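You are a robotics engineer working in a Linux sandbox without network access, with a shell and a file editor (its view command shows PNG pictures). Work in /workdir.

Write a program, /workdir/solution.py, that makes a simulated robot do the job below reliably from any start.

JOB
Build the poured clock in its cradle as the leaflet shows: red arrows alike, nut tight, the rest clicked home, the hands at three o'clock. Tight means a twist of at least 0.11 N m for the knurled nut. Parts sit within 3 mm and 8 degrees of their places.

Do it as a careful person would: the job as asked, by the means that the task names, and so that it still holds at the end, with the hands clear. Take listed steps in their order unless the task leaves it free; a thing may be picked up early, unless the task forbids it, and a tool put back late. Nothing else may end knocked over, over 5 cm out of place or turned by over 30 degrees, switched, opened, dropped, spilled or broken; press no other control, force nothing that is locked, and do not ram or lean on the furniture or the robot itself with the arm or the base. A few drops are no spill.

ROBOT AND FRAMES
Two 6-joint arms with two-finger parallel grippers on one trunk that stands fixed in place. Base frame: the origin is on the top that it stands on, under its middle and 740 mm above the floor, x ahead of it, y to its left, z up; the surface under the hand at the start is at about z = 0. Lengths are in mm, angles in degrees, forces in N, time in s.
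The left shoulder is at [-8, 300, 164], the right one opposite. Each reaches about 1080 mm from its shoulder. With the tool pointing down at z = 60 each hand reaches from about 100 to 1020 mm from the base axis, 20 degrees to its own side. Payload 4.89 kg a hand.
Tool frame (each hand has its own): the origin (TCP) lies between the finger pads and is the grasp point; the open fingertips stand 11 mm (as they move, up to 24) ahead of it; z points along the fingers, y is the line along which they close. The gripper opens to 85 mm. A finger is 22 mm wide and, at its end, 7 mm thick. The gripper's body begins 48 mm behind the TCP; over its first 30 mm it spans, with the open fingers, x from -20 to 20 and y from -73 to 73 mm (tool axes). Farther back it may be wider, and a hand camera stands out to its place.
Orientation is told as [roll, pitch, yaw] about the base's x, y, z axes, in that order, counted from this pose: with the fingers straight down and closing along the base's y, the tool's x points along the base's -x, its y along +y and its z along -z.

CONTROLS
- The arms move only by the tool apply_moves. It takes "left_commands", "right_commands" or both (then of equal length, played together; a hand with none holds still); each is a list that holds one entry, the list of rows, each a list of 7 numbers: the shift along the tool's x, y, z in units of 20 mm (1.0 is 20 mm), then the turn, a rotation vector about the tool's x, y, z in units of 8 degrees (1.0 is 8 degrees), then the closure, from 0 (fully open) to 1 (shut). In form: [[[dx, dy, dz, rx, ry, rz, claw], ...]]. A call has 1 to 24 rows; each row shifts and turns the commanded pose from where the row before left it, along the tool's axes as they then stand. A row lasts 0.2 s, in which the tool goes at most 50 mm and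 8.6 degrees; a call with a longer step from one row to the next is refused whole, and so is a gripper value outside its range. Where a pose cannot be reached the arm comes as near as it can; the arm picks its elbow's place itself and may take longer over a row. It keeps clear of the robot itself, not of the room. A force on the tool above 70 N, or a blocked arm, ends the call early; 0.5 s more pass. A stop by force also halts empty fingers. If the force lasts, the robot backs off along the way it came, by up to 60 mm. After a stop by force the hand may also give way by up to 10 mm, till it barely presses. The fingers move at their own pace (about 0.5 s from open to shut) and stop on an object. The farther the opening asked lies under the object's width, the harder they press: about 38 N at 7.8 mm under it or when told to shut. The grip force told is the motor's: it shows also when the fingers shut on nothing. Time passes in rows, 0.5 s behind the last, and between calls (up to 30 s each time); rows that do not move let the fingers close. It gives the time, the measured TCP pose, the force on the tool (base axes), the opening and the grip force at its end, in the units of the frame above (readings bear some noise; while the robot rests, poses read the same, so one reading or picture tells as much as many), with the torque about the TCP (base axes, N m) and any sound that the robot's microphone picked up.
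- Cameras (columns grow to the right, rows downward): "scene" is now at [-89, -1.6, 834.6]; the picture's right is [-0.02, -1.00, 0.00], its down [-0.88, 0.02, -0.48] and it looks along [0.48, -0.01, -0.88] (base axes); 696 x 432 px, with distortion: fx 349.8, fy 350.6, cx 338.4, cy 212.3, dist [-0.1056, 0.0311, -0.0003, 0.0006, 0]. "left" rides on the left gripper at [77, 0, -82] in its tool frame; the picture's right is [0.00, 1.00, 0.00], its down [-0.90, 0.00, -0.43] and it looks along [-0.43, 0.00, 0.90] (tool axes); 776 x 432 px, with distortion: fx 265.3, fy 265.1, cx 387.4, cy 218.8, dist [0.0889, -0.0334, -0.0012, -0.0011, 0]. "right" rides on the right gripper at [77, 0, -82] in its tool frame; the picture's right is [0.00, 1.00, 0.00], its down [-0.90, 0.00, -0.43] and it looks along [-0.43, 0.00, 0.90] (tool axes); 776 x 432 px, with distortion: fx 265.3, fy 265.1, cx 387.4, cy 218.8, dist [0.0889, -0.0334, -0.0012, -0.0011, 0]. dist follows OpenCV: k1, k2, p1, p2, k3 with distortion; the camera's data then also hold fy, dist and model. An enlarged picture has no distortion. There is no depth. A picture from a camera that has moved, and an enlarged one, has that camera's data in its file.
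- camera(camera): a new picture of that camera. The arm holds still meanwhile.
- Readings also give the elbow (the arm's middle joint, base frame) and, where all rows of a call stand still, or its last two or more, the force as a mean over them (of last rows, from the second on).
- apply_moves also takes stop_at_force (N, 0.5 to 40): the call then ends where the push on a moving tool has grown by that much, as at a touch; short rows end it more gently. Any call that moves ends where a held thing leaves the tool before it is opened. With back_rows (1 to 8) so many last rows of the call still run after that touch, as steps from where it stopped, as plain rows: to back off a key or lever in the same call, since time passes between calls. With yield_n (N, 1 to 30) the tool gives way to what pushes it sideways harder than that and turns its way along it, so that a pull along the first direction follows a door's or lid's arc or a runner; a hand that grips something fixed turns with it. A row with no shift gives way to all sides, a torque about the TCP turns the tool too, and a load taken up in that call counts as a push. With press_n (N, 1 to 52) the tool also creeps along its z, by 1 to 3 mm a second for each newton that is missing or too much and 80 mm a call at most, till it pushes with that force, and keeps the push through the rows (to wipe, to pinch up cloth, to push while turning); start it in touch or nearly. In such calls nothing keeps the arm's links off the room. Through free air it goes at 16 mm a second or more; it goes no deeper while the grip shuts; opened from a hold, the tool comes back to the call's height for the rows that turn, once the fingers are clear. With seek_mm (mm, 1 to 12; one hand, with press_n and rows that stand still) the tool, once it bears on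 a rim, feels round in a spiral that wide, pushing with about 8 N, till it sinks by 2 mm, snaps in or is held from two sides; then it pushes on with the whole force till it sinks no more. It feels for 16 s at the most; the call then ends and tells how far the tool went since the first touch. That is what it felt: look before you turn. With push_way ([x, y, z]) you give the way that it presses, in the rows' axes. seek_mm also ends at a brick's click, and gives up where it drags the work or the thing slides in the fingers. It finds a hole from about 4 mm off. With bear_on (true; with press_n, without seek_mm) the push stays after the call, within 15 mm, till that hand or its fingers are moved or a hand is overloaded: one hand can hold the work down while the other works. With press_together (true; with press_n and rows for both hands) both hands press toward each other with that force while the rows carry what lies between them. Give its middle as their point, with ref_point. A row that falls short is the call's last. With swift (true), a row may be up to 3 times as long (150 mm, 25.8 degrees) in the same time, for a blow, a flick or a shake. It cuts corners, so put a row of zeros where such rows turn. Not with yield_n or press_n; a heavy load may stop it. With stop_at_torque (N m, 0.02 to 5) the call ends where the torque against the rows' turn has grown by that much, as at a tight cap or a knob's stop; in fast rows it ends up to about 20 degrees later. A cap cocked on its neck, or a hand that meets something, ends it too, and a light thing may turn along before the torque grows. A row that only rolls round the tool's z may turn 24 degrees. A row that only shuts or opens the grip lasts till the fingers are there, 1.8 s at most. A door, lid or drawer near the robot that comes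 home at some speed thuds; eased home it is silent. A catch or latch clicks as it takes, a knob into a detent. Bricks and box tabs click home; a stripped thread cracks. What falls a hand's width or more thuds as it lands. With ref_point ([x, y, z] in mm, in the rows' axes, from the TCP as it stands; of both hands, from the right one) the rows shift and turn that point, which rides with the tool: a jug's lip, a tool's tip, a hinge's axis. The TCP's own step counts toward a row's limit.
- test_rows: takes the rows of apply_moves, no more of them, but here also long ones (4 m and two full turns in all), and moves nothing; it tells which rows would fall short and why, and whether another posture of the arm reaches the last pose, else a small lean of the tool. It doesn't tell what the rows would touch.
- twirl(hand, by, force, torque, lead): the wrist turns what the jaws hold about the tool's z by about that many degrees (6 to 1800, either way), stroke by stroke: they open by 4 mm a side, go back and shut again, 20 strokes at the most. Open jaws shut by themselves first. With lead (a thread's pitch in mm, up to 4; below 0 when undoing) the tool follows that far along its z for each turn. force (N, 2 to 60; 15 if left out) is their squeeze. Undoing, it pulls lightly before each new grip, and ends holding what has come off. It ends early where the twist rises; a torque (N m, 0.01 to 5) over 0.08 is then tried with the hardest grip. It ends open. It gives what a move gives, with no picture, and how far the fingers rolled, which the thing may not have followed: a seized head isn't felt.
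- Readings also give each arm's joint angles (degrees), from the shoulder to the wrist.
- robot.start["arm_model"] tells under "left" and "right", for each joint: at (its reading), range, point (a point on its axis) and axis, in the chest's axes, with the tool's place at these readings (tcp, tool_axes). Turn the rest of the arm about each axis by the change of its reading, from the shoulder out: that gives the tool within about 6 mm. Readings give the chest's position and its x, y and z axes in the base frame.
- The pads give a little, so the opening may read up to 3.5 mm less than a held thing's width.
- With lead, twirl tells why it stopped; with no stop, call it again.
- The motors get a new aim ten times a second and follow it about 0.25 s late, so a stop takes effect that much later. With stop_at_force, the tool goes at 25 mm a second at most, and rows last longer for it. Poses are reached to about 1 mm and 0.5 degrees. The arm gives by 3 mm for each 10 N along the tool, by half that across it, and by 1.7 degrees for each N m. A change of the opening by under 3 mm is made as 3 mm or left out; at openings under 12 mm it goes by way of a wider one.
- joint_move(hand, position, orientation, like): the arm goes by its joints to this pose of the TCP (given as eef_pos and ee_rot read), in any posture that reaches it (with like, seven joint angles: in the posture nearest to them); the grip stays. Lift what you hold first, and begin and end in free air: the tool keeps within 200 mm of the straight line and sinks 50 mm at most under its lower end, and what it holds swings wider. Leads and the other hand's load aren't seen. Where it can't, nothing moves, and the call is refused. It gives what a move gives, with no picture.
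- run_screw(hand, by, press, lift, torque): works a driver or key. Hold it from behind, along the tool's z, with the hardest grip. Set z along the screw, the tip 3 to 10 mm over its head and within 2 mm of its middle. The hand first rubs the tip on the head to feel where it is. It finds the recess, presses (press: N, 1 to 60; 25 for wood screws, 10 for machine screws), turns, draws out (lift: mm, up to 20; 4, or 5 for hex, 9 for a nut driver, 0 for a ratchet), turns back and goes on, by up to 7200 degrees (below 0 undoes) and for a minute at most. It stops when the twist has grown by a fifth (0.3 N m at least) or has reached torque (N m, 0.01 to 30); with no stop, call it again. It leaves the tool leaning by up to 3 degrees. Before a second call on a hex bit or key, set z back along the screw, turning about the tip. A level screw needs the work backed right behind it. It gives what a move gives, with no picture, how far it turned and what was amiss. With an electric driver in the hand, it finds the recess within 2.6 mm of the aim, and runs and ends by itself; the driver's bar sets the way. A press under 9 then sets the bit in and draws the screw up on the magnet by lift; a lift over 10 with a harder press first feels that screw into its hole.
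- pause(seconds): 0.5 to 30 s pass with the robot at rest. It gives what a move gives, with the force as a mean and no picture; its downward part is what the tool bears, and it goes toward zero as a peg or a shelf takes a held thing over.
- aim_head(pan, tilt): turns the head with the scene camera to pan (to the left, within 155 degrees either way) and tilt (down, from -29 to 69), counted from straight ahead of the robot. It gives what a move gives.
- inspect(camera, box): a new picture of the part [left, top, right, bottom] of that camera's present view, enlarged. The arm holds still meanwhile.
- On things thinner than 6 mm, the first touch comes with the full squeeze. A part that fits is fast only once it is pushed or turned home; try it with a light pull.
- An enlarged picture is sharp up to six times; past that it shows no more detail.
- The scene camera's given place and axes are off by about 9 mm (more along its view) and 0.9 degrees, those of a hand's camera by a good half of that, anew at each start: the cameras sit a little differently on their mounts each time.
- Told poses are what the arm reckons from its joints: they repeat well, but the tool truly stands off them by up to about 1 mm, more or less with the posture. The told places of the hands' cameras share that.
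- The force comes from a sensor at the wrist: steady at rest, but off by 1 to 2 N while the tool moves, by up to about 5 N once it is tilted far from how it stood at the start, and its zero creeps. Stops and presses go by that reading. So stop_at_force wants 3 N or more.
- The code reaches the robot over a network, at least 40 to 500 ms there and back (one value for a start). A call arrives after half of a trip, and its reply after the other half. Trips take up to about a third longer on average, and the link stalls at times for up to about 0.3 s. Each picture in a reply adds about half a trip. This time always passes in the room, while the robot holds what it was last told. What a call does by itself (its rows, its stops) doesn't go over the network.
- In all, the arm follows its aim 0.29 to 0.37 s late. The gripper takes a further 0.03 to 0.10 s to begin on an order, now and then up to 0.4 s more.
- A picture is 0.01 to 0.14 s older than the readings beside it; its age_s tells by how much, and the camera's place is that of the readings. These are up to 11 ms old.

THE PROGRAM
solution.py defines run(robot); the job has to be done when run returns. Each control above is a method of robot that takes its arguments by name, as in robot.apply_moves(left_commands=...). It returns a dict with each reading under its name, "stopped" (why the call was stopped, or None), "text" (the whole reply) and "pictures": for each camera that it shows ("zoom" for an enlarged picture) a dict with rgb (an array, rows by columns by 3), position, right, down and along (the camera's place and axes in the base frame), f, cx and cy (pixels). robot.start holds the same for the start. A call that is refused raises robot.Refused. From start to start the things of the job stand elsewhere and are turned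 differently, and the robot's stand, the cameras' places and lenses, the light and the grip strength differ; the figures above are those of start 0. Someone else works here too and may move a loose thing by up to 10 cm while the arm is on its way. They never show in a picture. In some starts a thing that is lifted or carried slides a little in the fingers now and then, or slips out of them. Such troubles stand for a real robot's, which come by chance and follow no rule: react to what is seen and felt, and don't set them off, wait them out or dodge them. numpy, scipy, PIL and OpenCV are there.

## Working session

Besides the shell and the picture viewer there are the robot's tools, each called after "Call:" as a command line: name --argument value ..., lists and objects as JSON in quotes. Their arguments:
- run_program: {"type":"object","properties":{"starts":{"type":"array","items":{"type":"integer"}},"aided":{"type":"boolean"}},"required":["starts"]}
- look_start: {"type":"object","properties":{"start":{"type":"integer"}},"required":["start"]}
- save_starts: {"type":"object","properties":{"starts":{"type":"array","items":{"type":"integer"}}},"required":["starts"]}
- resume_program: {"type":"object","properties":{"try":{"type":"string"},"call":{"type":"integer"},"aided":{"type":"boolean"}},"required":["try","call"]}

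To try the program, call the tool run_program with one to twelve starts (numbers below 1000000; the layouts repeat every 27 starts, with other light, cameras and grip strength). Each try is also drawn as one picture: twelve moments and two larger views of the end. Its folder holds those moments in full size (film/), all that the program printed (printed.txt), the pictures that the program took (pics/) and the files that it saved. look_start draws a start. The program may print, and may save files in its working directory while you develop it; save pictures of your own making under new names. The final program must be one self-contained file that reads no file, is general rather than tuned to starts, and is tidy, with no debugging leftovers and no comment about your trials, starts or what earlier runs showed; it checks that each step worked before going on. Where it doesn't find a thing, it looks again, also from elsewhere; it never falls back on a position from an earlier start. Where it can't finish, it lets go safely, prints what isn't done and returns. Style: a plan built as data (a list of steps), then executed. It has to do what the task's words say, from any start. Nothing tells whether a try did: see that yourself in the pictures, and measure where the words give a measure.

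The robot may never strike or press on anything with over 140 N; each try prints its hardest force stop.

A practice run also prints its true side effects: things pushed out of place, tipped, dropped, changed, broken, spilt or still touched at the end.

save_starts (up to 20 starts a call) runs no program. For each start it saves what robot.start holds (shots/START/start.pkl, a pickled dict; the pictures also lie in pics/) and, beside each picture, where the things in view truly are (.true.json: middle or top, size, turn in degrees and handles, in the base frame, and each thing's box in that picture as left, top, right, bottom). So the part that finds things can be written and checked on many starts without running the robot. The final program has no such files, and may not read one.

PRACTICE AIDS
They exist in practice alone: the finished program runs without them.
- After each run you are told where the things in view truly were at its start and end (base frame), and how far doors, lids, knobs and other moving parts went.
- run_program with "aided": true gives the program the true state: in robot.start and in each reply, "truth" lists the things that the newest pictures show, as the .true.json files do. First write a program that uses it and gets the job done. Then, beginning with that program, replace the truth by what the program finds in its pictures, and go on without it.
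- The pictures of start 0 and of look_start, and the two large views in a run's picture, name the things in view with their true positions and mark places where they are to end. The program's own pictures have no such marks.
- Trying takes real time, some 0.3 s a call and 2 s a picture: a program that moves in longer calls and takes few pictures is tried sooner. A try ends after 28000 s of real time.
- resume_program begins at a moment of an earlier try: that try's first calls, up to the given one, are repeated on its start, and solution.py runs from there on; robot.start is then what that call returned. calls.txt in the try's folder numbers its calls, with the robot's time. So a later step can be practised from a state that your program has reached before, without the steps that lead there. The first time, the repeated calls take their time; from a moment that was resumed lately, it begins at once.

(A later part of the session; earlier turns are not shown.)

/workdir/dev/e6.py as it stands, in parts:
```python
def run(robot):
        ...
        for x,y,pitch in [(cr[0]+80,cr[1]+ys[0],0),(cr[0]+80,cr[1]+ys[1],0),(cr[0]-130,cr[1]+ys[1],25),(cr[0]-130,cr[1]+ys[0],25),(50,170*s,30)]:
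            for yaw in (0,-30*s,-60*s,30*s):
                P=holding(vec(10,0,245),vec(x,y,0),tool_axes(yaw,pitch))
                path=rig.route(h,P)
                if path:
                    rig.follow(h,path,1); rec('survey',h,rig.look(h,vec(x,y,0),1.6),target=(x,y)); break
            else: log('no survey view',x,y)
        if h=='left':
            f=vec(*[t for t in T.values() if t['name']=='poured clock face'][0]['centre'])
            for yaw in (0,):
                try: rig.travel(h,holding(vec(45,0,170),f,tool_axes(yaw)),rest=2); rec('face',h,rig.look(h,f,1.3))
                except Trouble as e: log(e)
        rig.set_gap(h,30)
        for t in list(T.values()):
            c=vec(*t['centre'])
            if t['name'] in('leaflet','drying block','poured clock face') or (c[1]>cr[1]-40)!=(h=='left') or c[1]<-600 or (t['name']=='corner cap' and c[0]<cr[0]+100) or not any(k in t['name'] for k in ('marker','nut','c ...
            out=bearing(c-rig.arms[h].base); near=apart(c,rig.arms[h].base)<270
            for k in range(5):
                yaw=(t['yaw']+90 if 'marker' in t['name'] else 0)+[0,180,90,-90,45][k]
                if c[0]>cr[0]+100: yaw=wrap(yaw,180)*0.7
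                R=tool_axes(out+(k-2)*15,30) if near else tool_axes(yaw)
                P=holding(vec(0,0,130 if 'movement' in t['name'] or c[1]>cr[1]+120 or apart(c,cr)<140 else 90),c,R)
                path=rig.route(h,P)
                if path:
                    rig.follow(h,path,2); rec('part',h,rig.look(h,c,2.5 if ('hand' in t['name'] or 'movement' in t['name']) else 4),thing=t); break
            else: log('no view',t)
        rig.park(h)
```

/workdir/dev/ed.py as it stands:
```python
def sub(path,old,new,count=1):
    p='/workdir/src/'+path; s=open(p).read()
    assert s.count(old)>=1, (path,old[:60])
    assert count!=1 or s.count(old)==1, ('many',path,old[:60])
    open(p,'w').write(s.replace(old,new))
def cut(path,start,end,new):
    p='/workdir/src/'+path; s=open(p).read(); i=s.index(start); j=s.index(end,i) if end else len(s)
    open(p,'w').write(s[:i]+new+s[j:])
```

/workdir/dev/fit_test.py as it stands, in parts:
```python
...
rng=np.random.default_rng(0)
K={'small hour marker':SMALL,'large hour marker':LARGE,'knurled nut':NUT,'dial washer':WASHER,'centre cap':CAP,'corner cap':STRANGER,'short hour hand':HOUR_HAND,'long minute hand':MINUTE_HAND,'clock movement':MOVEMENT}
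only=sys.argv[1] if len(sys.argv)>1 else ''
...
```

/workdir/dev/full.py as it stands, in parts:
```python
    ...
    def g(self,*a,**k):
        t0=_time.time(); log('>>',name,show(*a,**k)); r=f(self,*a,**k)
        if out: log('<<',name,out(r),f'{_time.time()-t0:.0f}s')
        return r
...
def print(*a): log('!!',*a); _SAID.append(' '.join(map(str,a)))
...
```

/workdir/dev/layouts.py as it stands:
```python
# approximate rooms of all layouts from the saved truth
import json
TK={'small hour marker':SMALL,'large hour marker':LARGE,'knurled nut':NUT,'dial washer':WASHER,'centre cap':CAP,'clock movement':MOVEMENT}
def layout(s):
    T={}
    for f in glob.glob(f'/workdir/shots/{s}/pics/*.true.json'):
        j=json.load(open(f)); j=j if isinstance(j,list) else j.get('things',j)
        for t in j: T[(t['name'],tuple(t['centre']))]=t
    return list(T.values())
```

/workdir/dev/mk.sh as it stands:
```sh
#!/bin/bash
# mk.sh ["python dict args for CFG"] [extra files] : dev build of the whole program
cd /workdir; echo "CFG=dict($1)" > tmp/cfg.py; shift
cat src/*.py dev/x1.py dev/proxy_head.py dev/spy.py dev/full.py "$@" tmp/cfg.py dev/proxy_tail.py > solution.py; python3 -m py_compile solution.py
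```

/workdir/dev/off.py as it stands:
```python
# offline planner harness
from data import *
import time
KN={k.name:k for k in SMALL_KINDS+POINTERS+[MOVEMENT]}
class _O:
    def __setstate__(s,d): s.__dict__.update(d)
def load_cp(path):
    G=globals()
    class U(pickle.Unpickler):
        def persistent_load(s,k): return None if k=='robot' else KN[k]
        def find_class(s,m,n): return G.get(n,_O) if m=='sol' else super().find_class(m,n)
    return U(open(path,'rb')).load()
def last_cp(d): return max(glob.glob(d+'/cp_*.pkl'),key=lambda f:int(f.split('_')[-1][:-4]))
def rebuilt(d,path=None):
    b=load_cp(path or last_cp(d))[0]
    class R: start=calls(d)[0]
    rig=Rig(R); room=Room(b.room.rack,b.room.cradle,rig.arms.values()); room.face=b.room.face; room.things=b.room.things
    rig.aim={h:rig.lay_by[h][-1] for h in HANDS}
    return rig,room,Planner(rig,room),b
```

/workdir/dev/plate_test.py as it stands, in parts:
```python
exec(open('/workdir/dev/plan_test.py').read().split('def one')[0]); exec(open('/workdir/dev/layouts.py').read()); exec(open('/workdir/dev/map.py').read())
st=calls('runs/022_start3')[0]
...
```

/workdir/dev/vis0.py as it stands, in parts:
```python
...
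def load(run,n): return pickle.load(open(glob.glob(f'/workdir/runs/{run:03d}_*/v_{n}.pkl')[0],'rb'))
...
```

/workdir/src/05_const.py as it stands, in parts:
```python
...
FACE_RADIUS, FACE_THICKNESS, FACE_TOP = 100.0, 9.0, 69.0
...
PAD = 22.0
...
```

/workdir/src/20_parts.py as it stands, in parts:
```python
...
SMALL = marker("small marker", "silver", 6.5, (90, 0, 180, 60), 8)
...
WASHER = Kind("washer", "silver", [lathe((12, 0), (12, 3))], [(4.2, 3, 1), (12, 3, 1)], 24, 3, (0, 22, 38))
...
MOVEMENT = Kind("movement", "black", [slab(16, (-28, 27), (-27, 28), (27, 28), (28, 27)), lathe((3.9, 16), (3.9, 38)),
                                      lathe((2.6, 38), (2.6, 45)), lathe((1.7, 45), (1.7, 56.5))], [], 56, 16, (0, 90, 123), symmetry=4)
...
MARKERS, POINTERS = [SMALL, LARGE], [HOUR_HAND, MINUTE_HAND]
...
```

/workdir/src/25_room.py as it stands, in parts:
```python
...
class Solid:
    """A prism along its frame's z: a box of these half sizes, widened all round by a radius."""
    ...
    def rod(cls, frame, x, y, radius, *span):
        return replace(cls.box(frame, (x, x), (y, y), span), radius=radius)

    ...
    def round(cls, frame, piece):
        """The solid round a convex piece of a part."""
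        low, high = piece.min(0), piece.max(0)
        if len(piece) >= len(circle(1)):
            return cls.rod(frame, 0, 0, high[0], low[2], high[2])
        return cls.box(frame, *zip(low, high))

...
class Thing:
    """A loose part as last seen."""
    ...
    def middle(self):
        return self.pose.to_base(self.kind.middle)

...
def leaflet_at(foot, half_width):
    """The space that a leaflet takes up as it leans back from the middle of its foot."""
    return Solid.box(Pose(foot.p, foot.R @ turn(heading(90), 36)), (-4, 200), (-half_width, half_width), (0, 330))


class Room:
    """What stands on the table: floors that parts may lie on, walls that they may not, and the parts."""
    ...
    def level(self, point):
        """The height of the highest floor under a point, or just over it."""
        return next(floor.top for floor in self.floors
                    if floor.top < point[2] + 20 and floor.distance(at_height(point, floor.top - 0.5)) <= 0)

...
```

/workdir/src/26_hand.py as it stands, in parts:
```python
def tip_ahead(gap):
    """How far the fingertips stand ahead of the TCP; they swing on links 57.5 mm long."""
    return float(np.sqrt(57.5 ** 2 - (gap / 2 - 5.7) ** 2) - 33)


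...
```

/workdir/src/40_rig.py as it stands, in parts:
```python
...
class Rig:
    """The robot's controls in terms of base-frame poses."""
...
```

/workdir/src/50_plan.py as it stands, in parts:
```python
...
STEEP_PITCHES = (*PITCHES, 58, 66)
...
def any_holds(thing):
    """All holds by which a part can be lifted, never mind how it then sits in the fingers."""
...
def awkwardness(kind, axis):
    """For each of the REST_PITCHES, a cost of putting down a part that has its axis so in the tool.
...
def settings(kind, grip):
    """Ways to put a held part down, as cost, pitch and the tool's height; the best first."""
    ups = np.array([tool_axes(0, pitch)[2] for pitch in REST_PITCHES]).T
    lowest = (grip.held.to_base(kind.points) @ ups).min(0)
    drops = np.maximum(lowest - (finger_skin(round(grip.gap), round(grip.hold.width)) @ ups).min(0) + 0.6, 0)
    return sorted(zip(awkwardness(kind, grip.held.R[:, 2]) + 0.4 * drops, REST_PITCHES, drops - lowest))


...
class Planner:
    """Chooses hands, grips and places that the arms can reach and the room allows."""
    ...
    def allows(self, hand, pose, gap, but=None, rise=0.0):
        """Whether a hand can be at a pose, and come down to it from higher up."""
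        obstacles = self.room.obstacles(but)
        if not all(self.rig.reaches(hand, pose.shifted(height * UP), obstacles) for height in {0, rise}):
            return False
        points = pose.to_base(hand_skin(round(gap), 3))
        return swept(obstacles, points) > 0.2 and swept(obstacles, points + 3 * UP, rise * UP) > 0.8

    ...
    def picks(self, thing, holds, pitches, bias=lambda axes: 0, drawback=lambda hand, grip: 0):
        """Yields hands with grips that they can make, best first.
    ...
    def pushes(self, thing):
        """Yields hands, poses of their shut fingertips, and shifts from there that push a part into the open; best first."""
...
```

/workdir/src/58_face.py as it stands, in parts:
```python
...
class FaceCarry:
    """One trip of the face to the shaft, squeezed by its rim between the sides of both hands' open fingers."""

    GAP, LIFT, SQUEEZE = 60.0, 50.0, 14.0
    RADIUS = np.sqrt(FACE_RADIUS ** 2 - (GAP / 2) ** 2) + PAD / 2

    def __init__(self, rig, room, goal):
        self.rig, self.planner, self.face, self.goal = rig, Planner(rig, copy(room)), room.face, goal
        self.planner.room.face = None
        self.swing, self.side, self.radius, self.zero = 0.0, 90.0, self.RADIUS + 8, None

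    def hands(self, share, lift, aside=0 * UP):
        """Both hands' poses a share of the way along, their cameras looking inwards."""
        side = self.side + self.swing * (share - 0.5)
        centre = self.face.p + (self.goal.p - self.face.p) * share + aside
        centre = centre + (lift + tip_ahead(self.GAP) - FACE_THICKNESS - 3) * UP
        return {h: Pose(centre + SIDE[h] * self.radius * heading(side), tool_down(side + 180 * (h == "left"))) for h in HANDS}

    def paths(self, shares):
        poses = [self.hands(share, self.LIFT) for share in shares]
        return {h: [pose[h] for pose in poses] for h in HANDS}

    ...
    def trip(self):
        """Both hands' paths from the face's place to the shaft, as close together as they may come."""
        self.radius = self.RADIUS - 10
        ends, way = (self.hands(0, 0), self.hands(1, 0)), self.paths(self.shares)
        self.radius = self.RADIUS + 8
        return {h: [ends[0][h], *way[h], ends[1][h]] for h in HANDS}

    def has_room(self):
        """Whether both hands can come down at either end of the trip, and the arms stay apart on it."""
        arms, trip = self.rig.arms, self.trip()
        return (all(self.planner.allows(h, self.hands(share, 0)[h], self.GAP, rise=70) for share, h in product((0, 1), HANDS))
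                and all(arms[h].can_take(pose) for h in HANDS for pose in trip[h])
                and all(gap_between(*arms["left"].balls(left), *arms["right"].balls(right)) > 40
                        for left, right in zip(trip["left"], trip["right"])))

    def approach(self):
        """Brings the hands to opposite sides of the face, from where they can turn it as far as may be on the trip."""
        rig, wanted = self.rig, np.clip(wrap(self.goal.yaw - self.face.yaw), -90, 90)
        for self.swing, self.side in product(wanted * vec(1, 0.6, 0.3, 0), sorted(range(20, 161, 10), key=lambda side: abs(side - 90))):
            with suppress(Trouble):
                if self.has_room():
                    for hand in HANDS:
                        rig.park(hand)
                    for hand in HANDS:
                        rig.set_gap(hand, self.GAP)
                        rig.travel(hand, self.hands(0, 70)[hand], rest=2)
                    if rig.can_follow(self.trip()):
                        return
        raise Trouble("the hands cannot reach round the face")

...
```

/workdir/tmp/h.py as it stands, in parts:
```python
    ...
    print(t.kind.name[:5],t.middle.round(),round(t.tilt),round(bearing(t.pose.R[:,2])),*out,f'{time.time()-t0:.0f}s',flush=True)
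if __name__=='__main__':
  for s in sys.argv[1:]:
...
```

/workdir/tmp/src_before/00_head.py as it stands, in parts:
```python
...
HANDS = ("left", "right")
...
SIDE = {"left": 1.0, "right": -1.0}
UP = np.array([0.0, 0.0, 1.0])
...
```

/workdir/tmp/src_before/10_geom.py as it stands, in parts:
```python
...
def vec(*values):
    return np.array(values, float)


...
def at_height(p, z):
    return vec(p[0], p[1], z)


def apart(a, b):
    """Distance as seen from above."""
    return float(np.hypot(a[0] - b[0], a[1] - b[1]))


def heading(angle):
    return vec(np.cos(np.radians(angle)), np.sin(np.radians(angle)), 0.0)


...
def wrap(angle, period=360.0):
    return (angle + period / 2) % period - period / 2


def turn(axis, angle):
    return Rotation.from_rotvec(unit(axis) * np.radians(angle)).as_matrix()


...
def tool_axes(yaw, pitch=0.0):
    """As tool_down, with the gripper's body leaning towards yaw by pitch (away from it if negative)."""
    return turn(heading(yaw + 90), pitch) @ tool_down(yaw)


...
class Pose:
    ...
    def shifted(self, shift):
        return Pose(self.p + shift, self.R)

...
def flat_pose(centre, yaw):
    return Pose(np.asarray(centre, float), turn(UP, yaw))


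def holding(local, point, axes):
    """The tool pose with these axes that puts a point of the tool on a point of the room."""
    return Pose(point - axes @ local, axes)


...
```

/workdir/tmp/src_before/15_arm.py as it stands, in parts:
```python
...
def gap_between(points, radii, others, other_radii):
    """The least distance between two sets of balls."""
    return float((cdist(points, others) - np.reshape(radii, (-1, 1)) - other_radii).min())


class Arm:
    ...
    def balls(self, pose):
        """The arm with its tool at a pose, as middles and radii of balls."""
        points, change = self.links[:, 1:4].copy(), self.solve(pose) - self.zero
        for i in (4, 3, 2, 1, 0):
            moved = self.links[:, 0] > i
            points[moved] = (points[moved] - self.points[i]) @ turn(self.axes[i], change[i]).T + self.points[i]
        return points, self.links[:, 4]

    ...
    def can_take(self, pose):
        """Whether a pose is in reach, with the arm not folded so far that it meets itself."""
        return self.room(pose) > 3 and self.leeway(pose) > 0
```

```bash
cd /workdir; cat > dev/feas.py <<'EOF'
# offline feasibility of every layout from saved truth
from off import *
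exec(open('/workdir/dev/layouts.py').read())
def build(s):
    class R: start=pickle.load(open(f'/workdir/shots/{s}/start.pkl','rb'))
    rig=Rig(R); T=layout(s); g=lambda n:[t for t in T if t['name']==n]
    hh=g('short hour hand') ; mh=g('long minute hand')
    p=vec(*hh[0]['centre'])+vec(-50,190,0) if hh else vec(*mh[0]['centre'])+vec(-100,200,0)
    c=vec(round((p[0]-10)/50)*50+10,round((p[1]-10)/50)*50+10,0)
    room=Room(flat_pose(c-vec(45,220,0),0),flat_pose(c,0),rig.arms.values())
    room.leaflet=leaflet_at(flat_pose(c+vec(180,-25,0),0),240); rig.tall=room.tall
    f=g('poured clock face')
    if f: room.face=flat_pose(at_height(f[0]['centre'],69),f[0]['turn']+90 if 'turn' in f[0] else 0); room.drying_block=[Solid.rod(room.face,0,0,52,-69,-9)]
    for t in T:
        k=TK.get(t['name'])
        if not k: continue
        c3=vec(*t['centre']); yaw=t.get('turn',t.get('turned',0)); fl=room.level(c3-UP*14)
        R3=turn(UP,yaw)
        if k is SMALL: R3=turn(UP,yaw+180)@turn(heading(90),90)
        pose=Pose(c3-R3@k.middle,R3); th=Thing(k,pose); 
        if k is not WASHER: th.pose=pose.shifted((fl-th.foot)*UP)
        room.things.append(th)
    rig.aim={h:rig.lay_by[h][-1] for h in HANDS}
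    return rig,room,Planner(rig,room)
if __name__=='__main__':
  for s in map(int,sys.argv[1:]):
    try: rig,room,pl=build(s)
    except Exception as e: print(s,'ERR',repr(e)); continue
    out=[]
    def free(t):
        bias=lambda axes: awkwardness(t.kind, t.pose.R[:, 2] @ axes).min()
        r=next(pl.picks(t,any_holds(t),STEEP_PITCHES,bias,lambda h,g:settings(t.kind, g)[0][0] - bias(g.pose.R)),None)
        return r is not None
    goal=flat_pose(at_height(room.cradle.p,69),2)
    for t in [t for t in room.things if t.kind is MOVEMENT or apart(t.middle,room.cradle.p)<125]:
        if not free(t): out.append(f"{t.kind.name[:5]}{t.middle.round()}{'push' if next(pl.pushes(t),None) else 'STUCK'}")
        room.things.remove(t)
    if room.face:
        fc=FaceCarry(rig,room,goal); w=np.clip(wrap(2-room.face.yaw),-90,90)
        r=next(((int(fc.swing),fc.side) for fc.swing,fc.side in product(w*vec(1,.6,.3,0),sorted(range(20,161,10),key=lambda a:abs(a-90))) if fc.has_room()),None)
        out.append(f'face{int(w)}:{r}')
    room.face=goal
    for t in list(room.things):
        if t.kind is not WASHER and not free(t): out.append(f"{t.kind.name[:5]}{t.middle.round()}{'push' if next(pl.pushes(t),None) else 'STUCK'}")
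    print(s,len(room.things),' '.join(out),flush=True)
EOF
python3 -c "
import json,glob
j=json.load(open(glob.glob('/workdir/shots/3/pics/*scene.true.json')[0])); print(str(j)[:400])"; (dev/py feas.py $(seq 0 13) > tmp/f1.txt 2>&1 &  dev/py feas.py $(seq 14 26) > tmp/f2.txt 2>&1; wait); cat tmp/f1.txt tmp/f2.txt | cut -c1-220
```

```text
{'time_s': 0.0, 'things': [{'name': 'clock movement', 'centre': [129.0, -44.0, 28.0], 'size': [56.0, 56.0, 56.0], 'yaw': 164.0, 'tilt': 0, 'foot_top_z': [0.0, 57.0], 'box': [346, 272, 372, 300]}, {'name': 'poured clock face', 'centre': [384.0, 320.0, 65.0], 'size': [200.0, 200.0, 9.0], 'yaw': -68.0, 'tilt': 0, 'foot_top_z': [60.0, 69.0], 'box': [204, 158, 272, 218]}, {'name': 'dial washer', 'centr
0 ERR IndexError('list index out of range')
1 10 face2:(2, 90)
2 8 face2:(2, 90)
3 11 face2:(2, 90) small[ 525. -203.    6.]STUCK
4 ERR IndexError('list index out of range')
5 ERR IndexError('list index out of range')
6 10 face2:(2, 90) small[ 530. -171.    6.]STUCK
7 11 face2:(2, 90)
8 ERR IndexError('list index out of range')
9 ERR IndexError('list index out of range')
10 9 face2:(2, 90)
11 12 face2:(2, 90)
12 ERR IndexError('list index out of range')
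13 ERR IndexError('list index out of range')
14 ERR IndexError('list index out of range')
15 11 face2:(2, 90)
16 12 face2:(2, 90)
17 7 face2:(2, 80)
18 8 small[401. 139.  16.]push face2:(2, 90)
19 12 face2:(2, 90)
20 ERR IndexError('list index out of range')
21 10 face2:(2, 90)
22 ERR IndexError('list index out of range')
23 ERR IndexError('list index out of range')
24 ERR IndexError('list index out of range')
25 9 face2:(2, 90)
26 ERR IndexError('list index out of range')
```

```bash
cd /workdir; python3 - <<'EOF'
s=open('dev/feas.py').read()
s=s.replace("if hh else vec(*mh[0]['centre'])+vec(-100,200,0)","if hh else vec(*mh[0]['centre'])+vec(-100,200,0) if mh else vec(*g('dial washer')[0]['centre'])+vec(-55,275,0)")
s=s.replace("f[0]['turn']+90 if 'turn' in f[0] else 0","f[0]['yaw']+90").replace("t.get('turn',t.get('turned',0))","t['yaw']")
s=s.replace("if k is SMALL: R3=turn(UP,yaw+180)@turn(heading(90),90)","if k in MARKERS: R3=turn(UP,yaw+180)@turn(heading(90),t['tilt'])")
s=s.replace('''f"{t.kind.name[:5]}{t.middle.round()}''','''f"{t.kind.name[:5]}{t.middle.round()}t{t.tilt:.0f}''').replace("print(s,len(room.things),","print(s,room.cradle.p[:2],len(room.things),")
open('dev/feas.py','w').write(s)
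EOF
(dev/py feas.py $(seq 0 13) > tmp/f1.txt 2>&1 &  dev/py feas.py $(seq 14 26) > tmp/f2.txt 2>&1; wait); cat tmp/f1.txt tmp/f2.txt | cut -c1-220
```

```text
0 [310.  10.] 13 face-77:(-77, 90)
1 [360. 110.] 10 face-48:(-48, 90)
2 [360.  60.] 8 face-26:(-26, 80)
3 [310.  60.] 11 face-20:(-20, 90) small[ 525. -203.    6.]t90STUCK
4 [360.  60.] 12 face-24:(-24, 90)
5 [360. -40.] 12 face-28:(-28, 90)
6 [310.  60.] 10 face-54:(-54, 90) small[ 530. -171.    6.]t90STUCK
7 [360.  10.] 11 face-25:(-25, 90)
8 [360. 110.] 14 face-57:(-57, 90)
9 [360.  10.] 13 face-75:(-75, 90) large[ 340. -298.    7.]t45push small[ 540. -199.    6.]t90STUCK
10 [360.  10.] 9 face-63:(-63, 90)
11 [360. 110.] 12 face-50:(-50, 90)
12 [310.  60.] 10 face-75:(-75, 90)
13 [310. 110.] 12 small[333. 160.  16.]t90push face-28:(-28, 90)
14 [360. 110.] 13 face-32:(-32, 90)
15 [310.  60.] 11 face-22:(-22, 80)
16 [360. 210.] 12 face-54:(-54, 90)
17 [360. -40.] 7 face-36:(-36, 90)
18 [360. 110.] 8 face-75:(-75, 90)
19 [310.  60.] 12 face-35:(-35, 90)
20 [260.  10.] 10 face-70:(-70, 90)
21 [310.  60.] 10 face-74:(-74, 70) small[ 488. -193.    6.]t90STUCK
22 [360. 210.] 10 face-47:None
23 [310.  60.] 12 face-25:(-25, 90)
24 [360.  60.] 10 face-38:(-38, 90)
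25 [310.  60.] 9 face-64:(-64, 70)
26 [360. 110.] 11 face-53:(-53, 90)
```

```bash
cd /workdir; cat > tmp/b.py <<'EOF'
from feas import *
rig,room,pl=build(22); print(room.face.p,[(t.kind.name[:3],t.middle.round()) for t in room.things if t.middle[1]>100])
room.things=[t for t in room.things if t.kind is not MOVEMENT and apart(t.middle,room.cradle.p)>125]
fc=FaceCarry(rig,room,flat_pose(at_height(room.cradle.p,69),2)); fc.swing=0; pl=fc.planner
for fc.side in range(20,161,10):
    T=fc.trip(); print(fc.side,[int(pl.allows(h,fc.hands(s,0)[h],60,rise=70)) for s,h in product((0,1),HANDS)],[round(gap_between(*rig.arms['left'].balls(T['left'][i]),*rig.arms['right'].balls(T['right'][i]))) for i in (0,-1) if all(rig.arms[h].room(T[h][i])>0 for h in HANDS)], fc.hands(0,0)['right'].p, round(rig.arms['right'].room(fc.hands(0,70)['right'])),round(rig.arms['right'].room(fc.hands(0,0)['right'])))
EOF
dev/py ../tmp/b.py
```

```text
[396. 519.  69.] [('mov', array([187., 288.,  28.])), ('lar', array([200., 190.,   8.])), ('lar', array([107., 109.,   8.])), ('sma', array([250., 177.,   7.])), ('sma', array([495., 260.,   6.])), ('sma', array([303., 185.,  16.])), ('sma', array([286., 115.,   6.])), ('sma', array([239., 128.,   6.]))]
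20 [1, 0, 1, 1] [26] [288.5  479.87  76.11] -1 -1
30 [0, 0, 1, 1] [39] [296.93 461.8   76.11] -1 -1
40 [0, 0, 1, 1] [53] [308.37 445.47  76.11] -1 17
50 [1, 0, 1, 1] [6, 69] [322.47 431.37  76.11] 10 24
60 [1, 0, 1, 1] [12, 85] [338.8  419.93  76.11] 16 28
70 [1, 0, 1, 1] [22, 98] [356.87 411.5   76.11] 18 29
80 [1, 1, 1, 1] [35, 108] [376.14 406.34  76.11] 17 28
90 [1, 1, 1, 1] [49, 112] [396.   404.61  76.11] 11 24
100 [1, 0, 1, 1] [113] [415.86 406.34  76.11] -1 18
110 [1, 0, 1, 1] [113] [435.13 411.5   76.11] -1 -1
120 [1, 0, 1, 1] [113] [453.2  419.93  76.11] -1 -1
130 [1, 0, 1, 1] [113] [469.53 431.37  76.11] -1 -1
140 [1, 0, 1, 1] [112] [483.63 445.47  76.11] -1 -1
150 [1, 0, 1, 1] [107] [495.07 461.8   76.11] -1 -1
160 [1, 0, 1, 1] [96] [503.5  479.87  76.11] -1 -1
```

```bash
cd /workdir; cat > tmp/e.py <<'EOF'
from ed import *
sub('58_face.py','self.swing, self.side, self.radius, self.zero = 0.0, 90.0, self.RADIUS + 8, None','self.swing, self.lean, self.side, self.radius, self.zero = 0.0, 0.0, 90.0, self.RADIUS + 8, None')
cut('58_face.py','    def hands(','    def paths(','''    def hands(self, share, lift, aside=0 * UP):
        """Both hands' poses a share of the way along, their cameras looking inwards."""
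        side = self.side + self.swing * (share - 0.5)
        centre = self.face.p + (self.goal.p - self.face.p) * share + aside + (lift - FACE_THICKNESS) * UP
        return {h: holding(vec(-PAD / 2, 0, tip_ahead(self.GAP) - 3), centre + SIDE[h] * self.radius * heading(side),
                           tool_axes(side + 180 * (h == "left"), -self.lean)) for h in HANDS}

''')
sub('58_face.py','(GAP / 2) ** 2) + PAD / 2','(GAP / 2) ** 2)')
sub('58_face.py','''        return (all(self.planner.allows(h, self.hands(share, 0)[h], self.GAP, rise=70) for share, h in product((0, 1), HANDS))
                and all(arms[h].can_take(pose) for h in HANDS for pose in trip[h])
''','''        return (all(arms[h].can_take(pose) for h in HANDS for pose in trip[h])
                and all(self.planner.allows(h, self.hands(share, 0)[h], self.GAP, rise=70) for share, h in product((0, 1), HANDS))
''')
sub('58_face.py','''        for self.swing, self.side in product(wanted * vec(1, 0.6, 0.3, 0), sorted(range(20, 161, 10), key=lambda side: abs(side - 90))):
''','''        sides = sorted(range(20, 161, 10), key=lambda side: abs(side - 90))
        for self.swing, self.lean, self.side in product(wanted * vec(1, 0.6, 0.3, 0), (0, 9), sides):
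''')
EOF
dev/py ../tmp/e.py; cat > tmp/b.py <<'EOF'
from feas import *
rig,room,pl=build(22)
room.things=[t for t in room.things if t.kind is not MOVEMENT and apart(t.middle,room.cradle.p)>125]
fc=FaceCarry(rig,room,flat_pose(at_height(room.cradle.p,69),2)); w=-47; t0=time.time(); print(fc.hands(0,0)['right'].p)
print([(int(fc.swing),fc.lean,fc.side) for fc.swing,fc.lean,fc.side in product(w*vec(1,.6,.3,0),(0,9),range(20,161,10)) if fc.has_room()][:12],time.time()-t0)
EOF
dev/py ../tmp/b.py; dev/mk.sh "cap=1200"
```

```text
[396.   404.61  76.11]
[(-47, 9, 60), (-47, 9, 70), (-47, 9, 80), (-47, 9, 90), (-28, 9, 70), (-28, 9, 80), (-28, 9, 90), (-14, 9, 80), (-14, 9, 90), (-14, 9, 100), (0, 9, 80), (0, 9, 90)] 5.001889944076538
```

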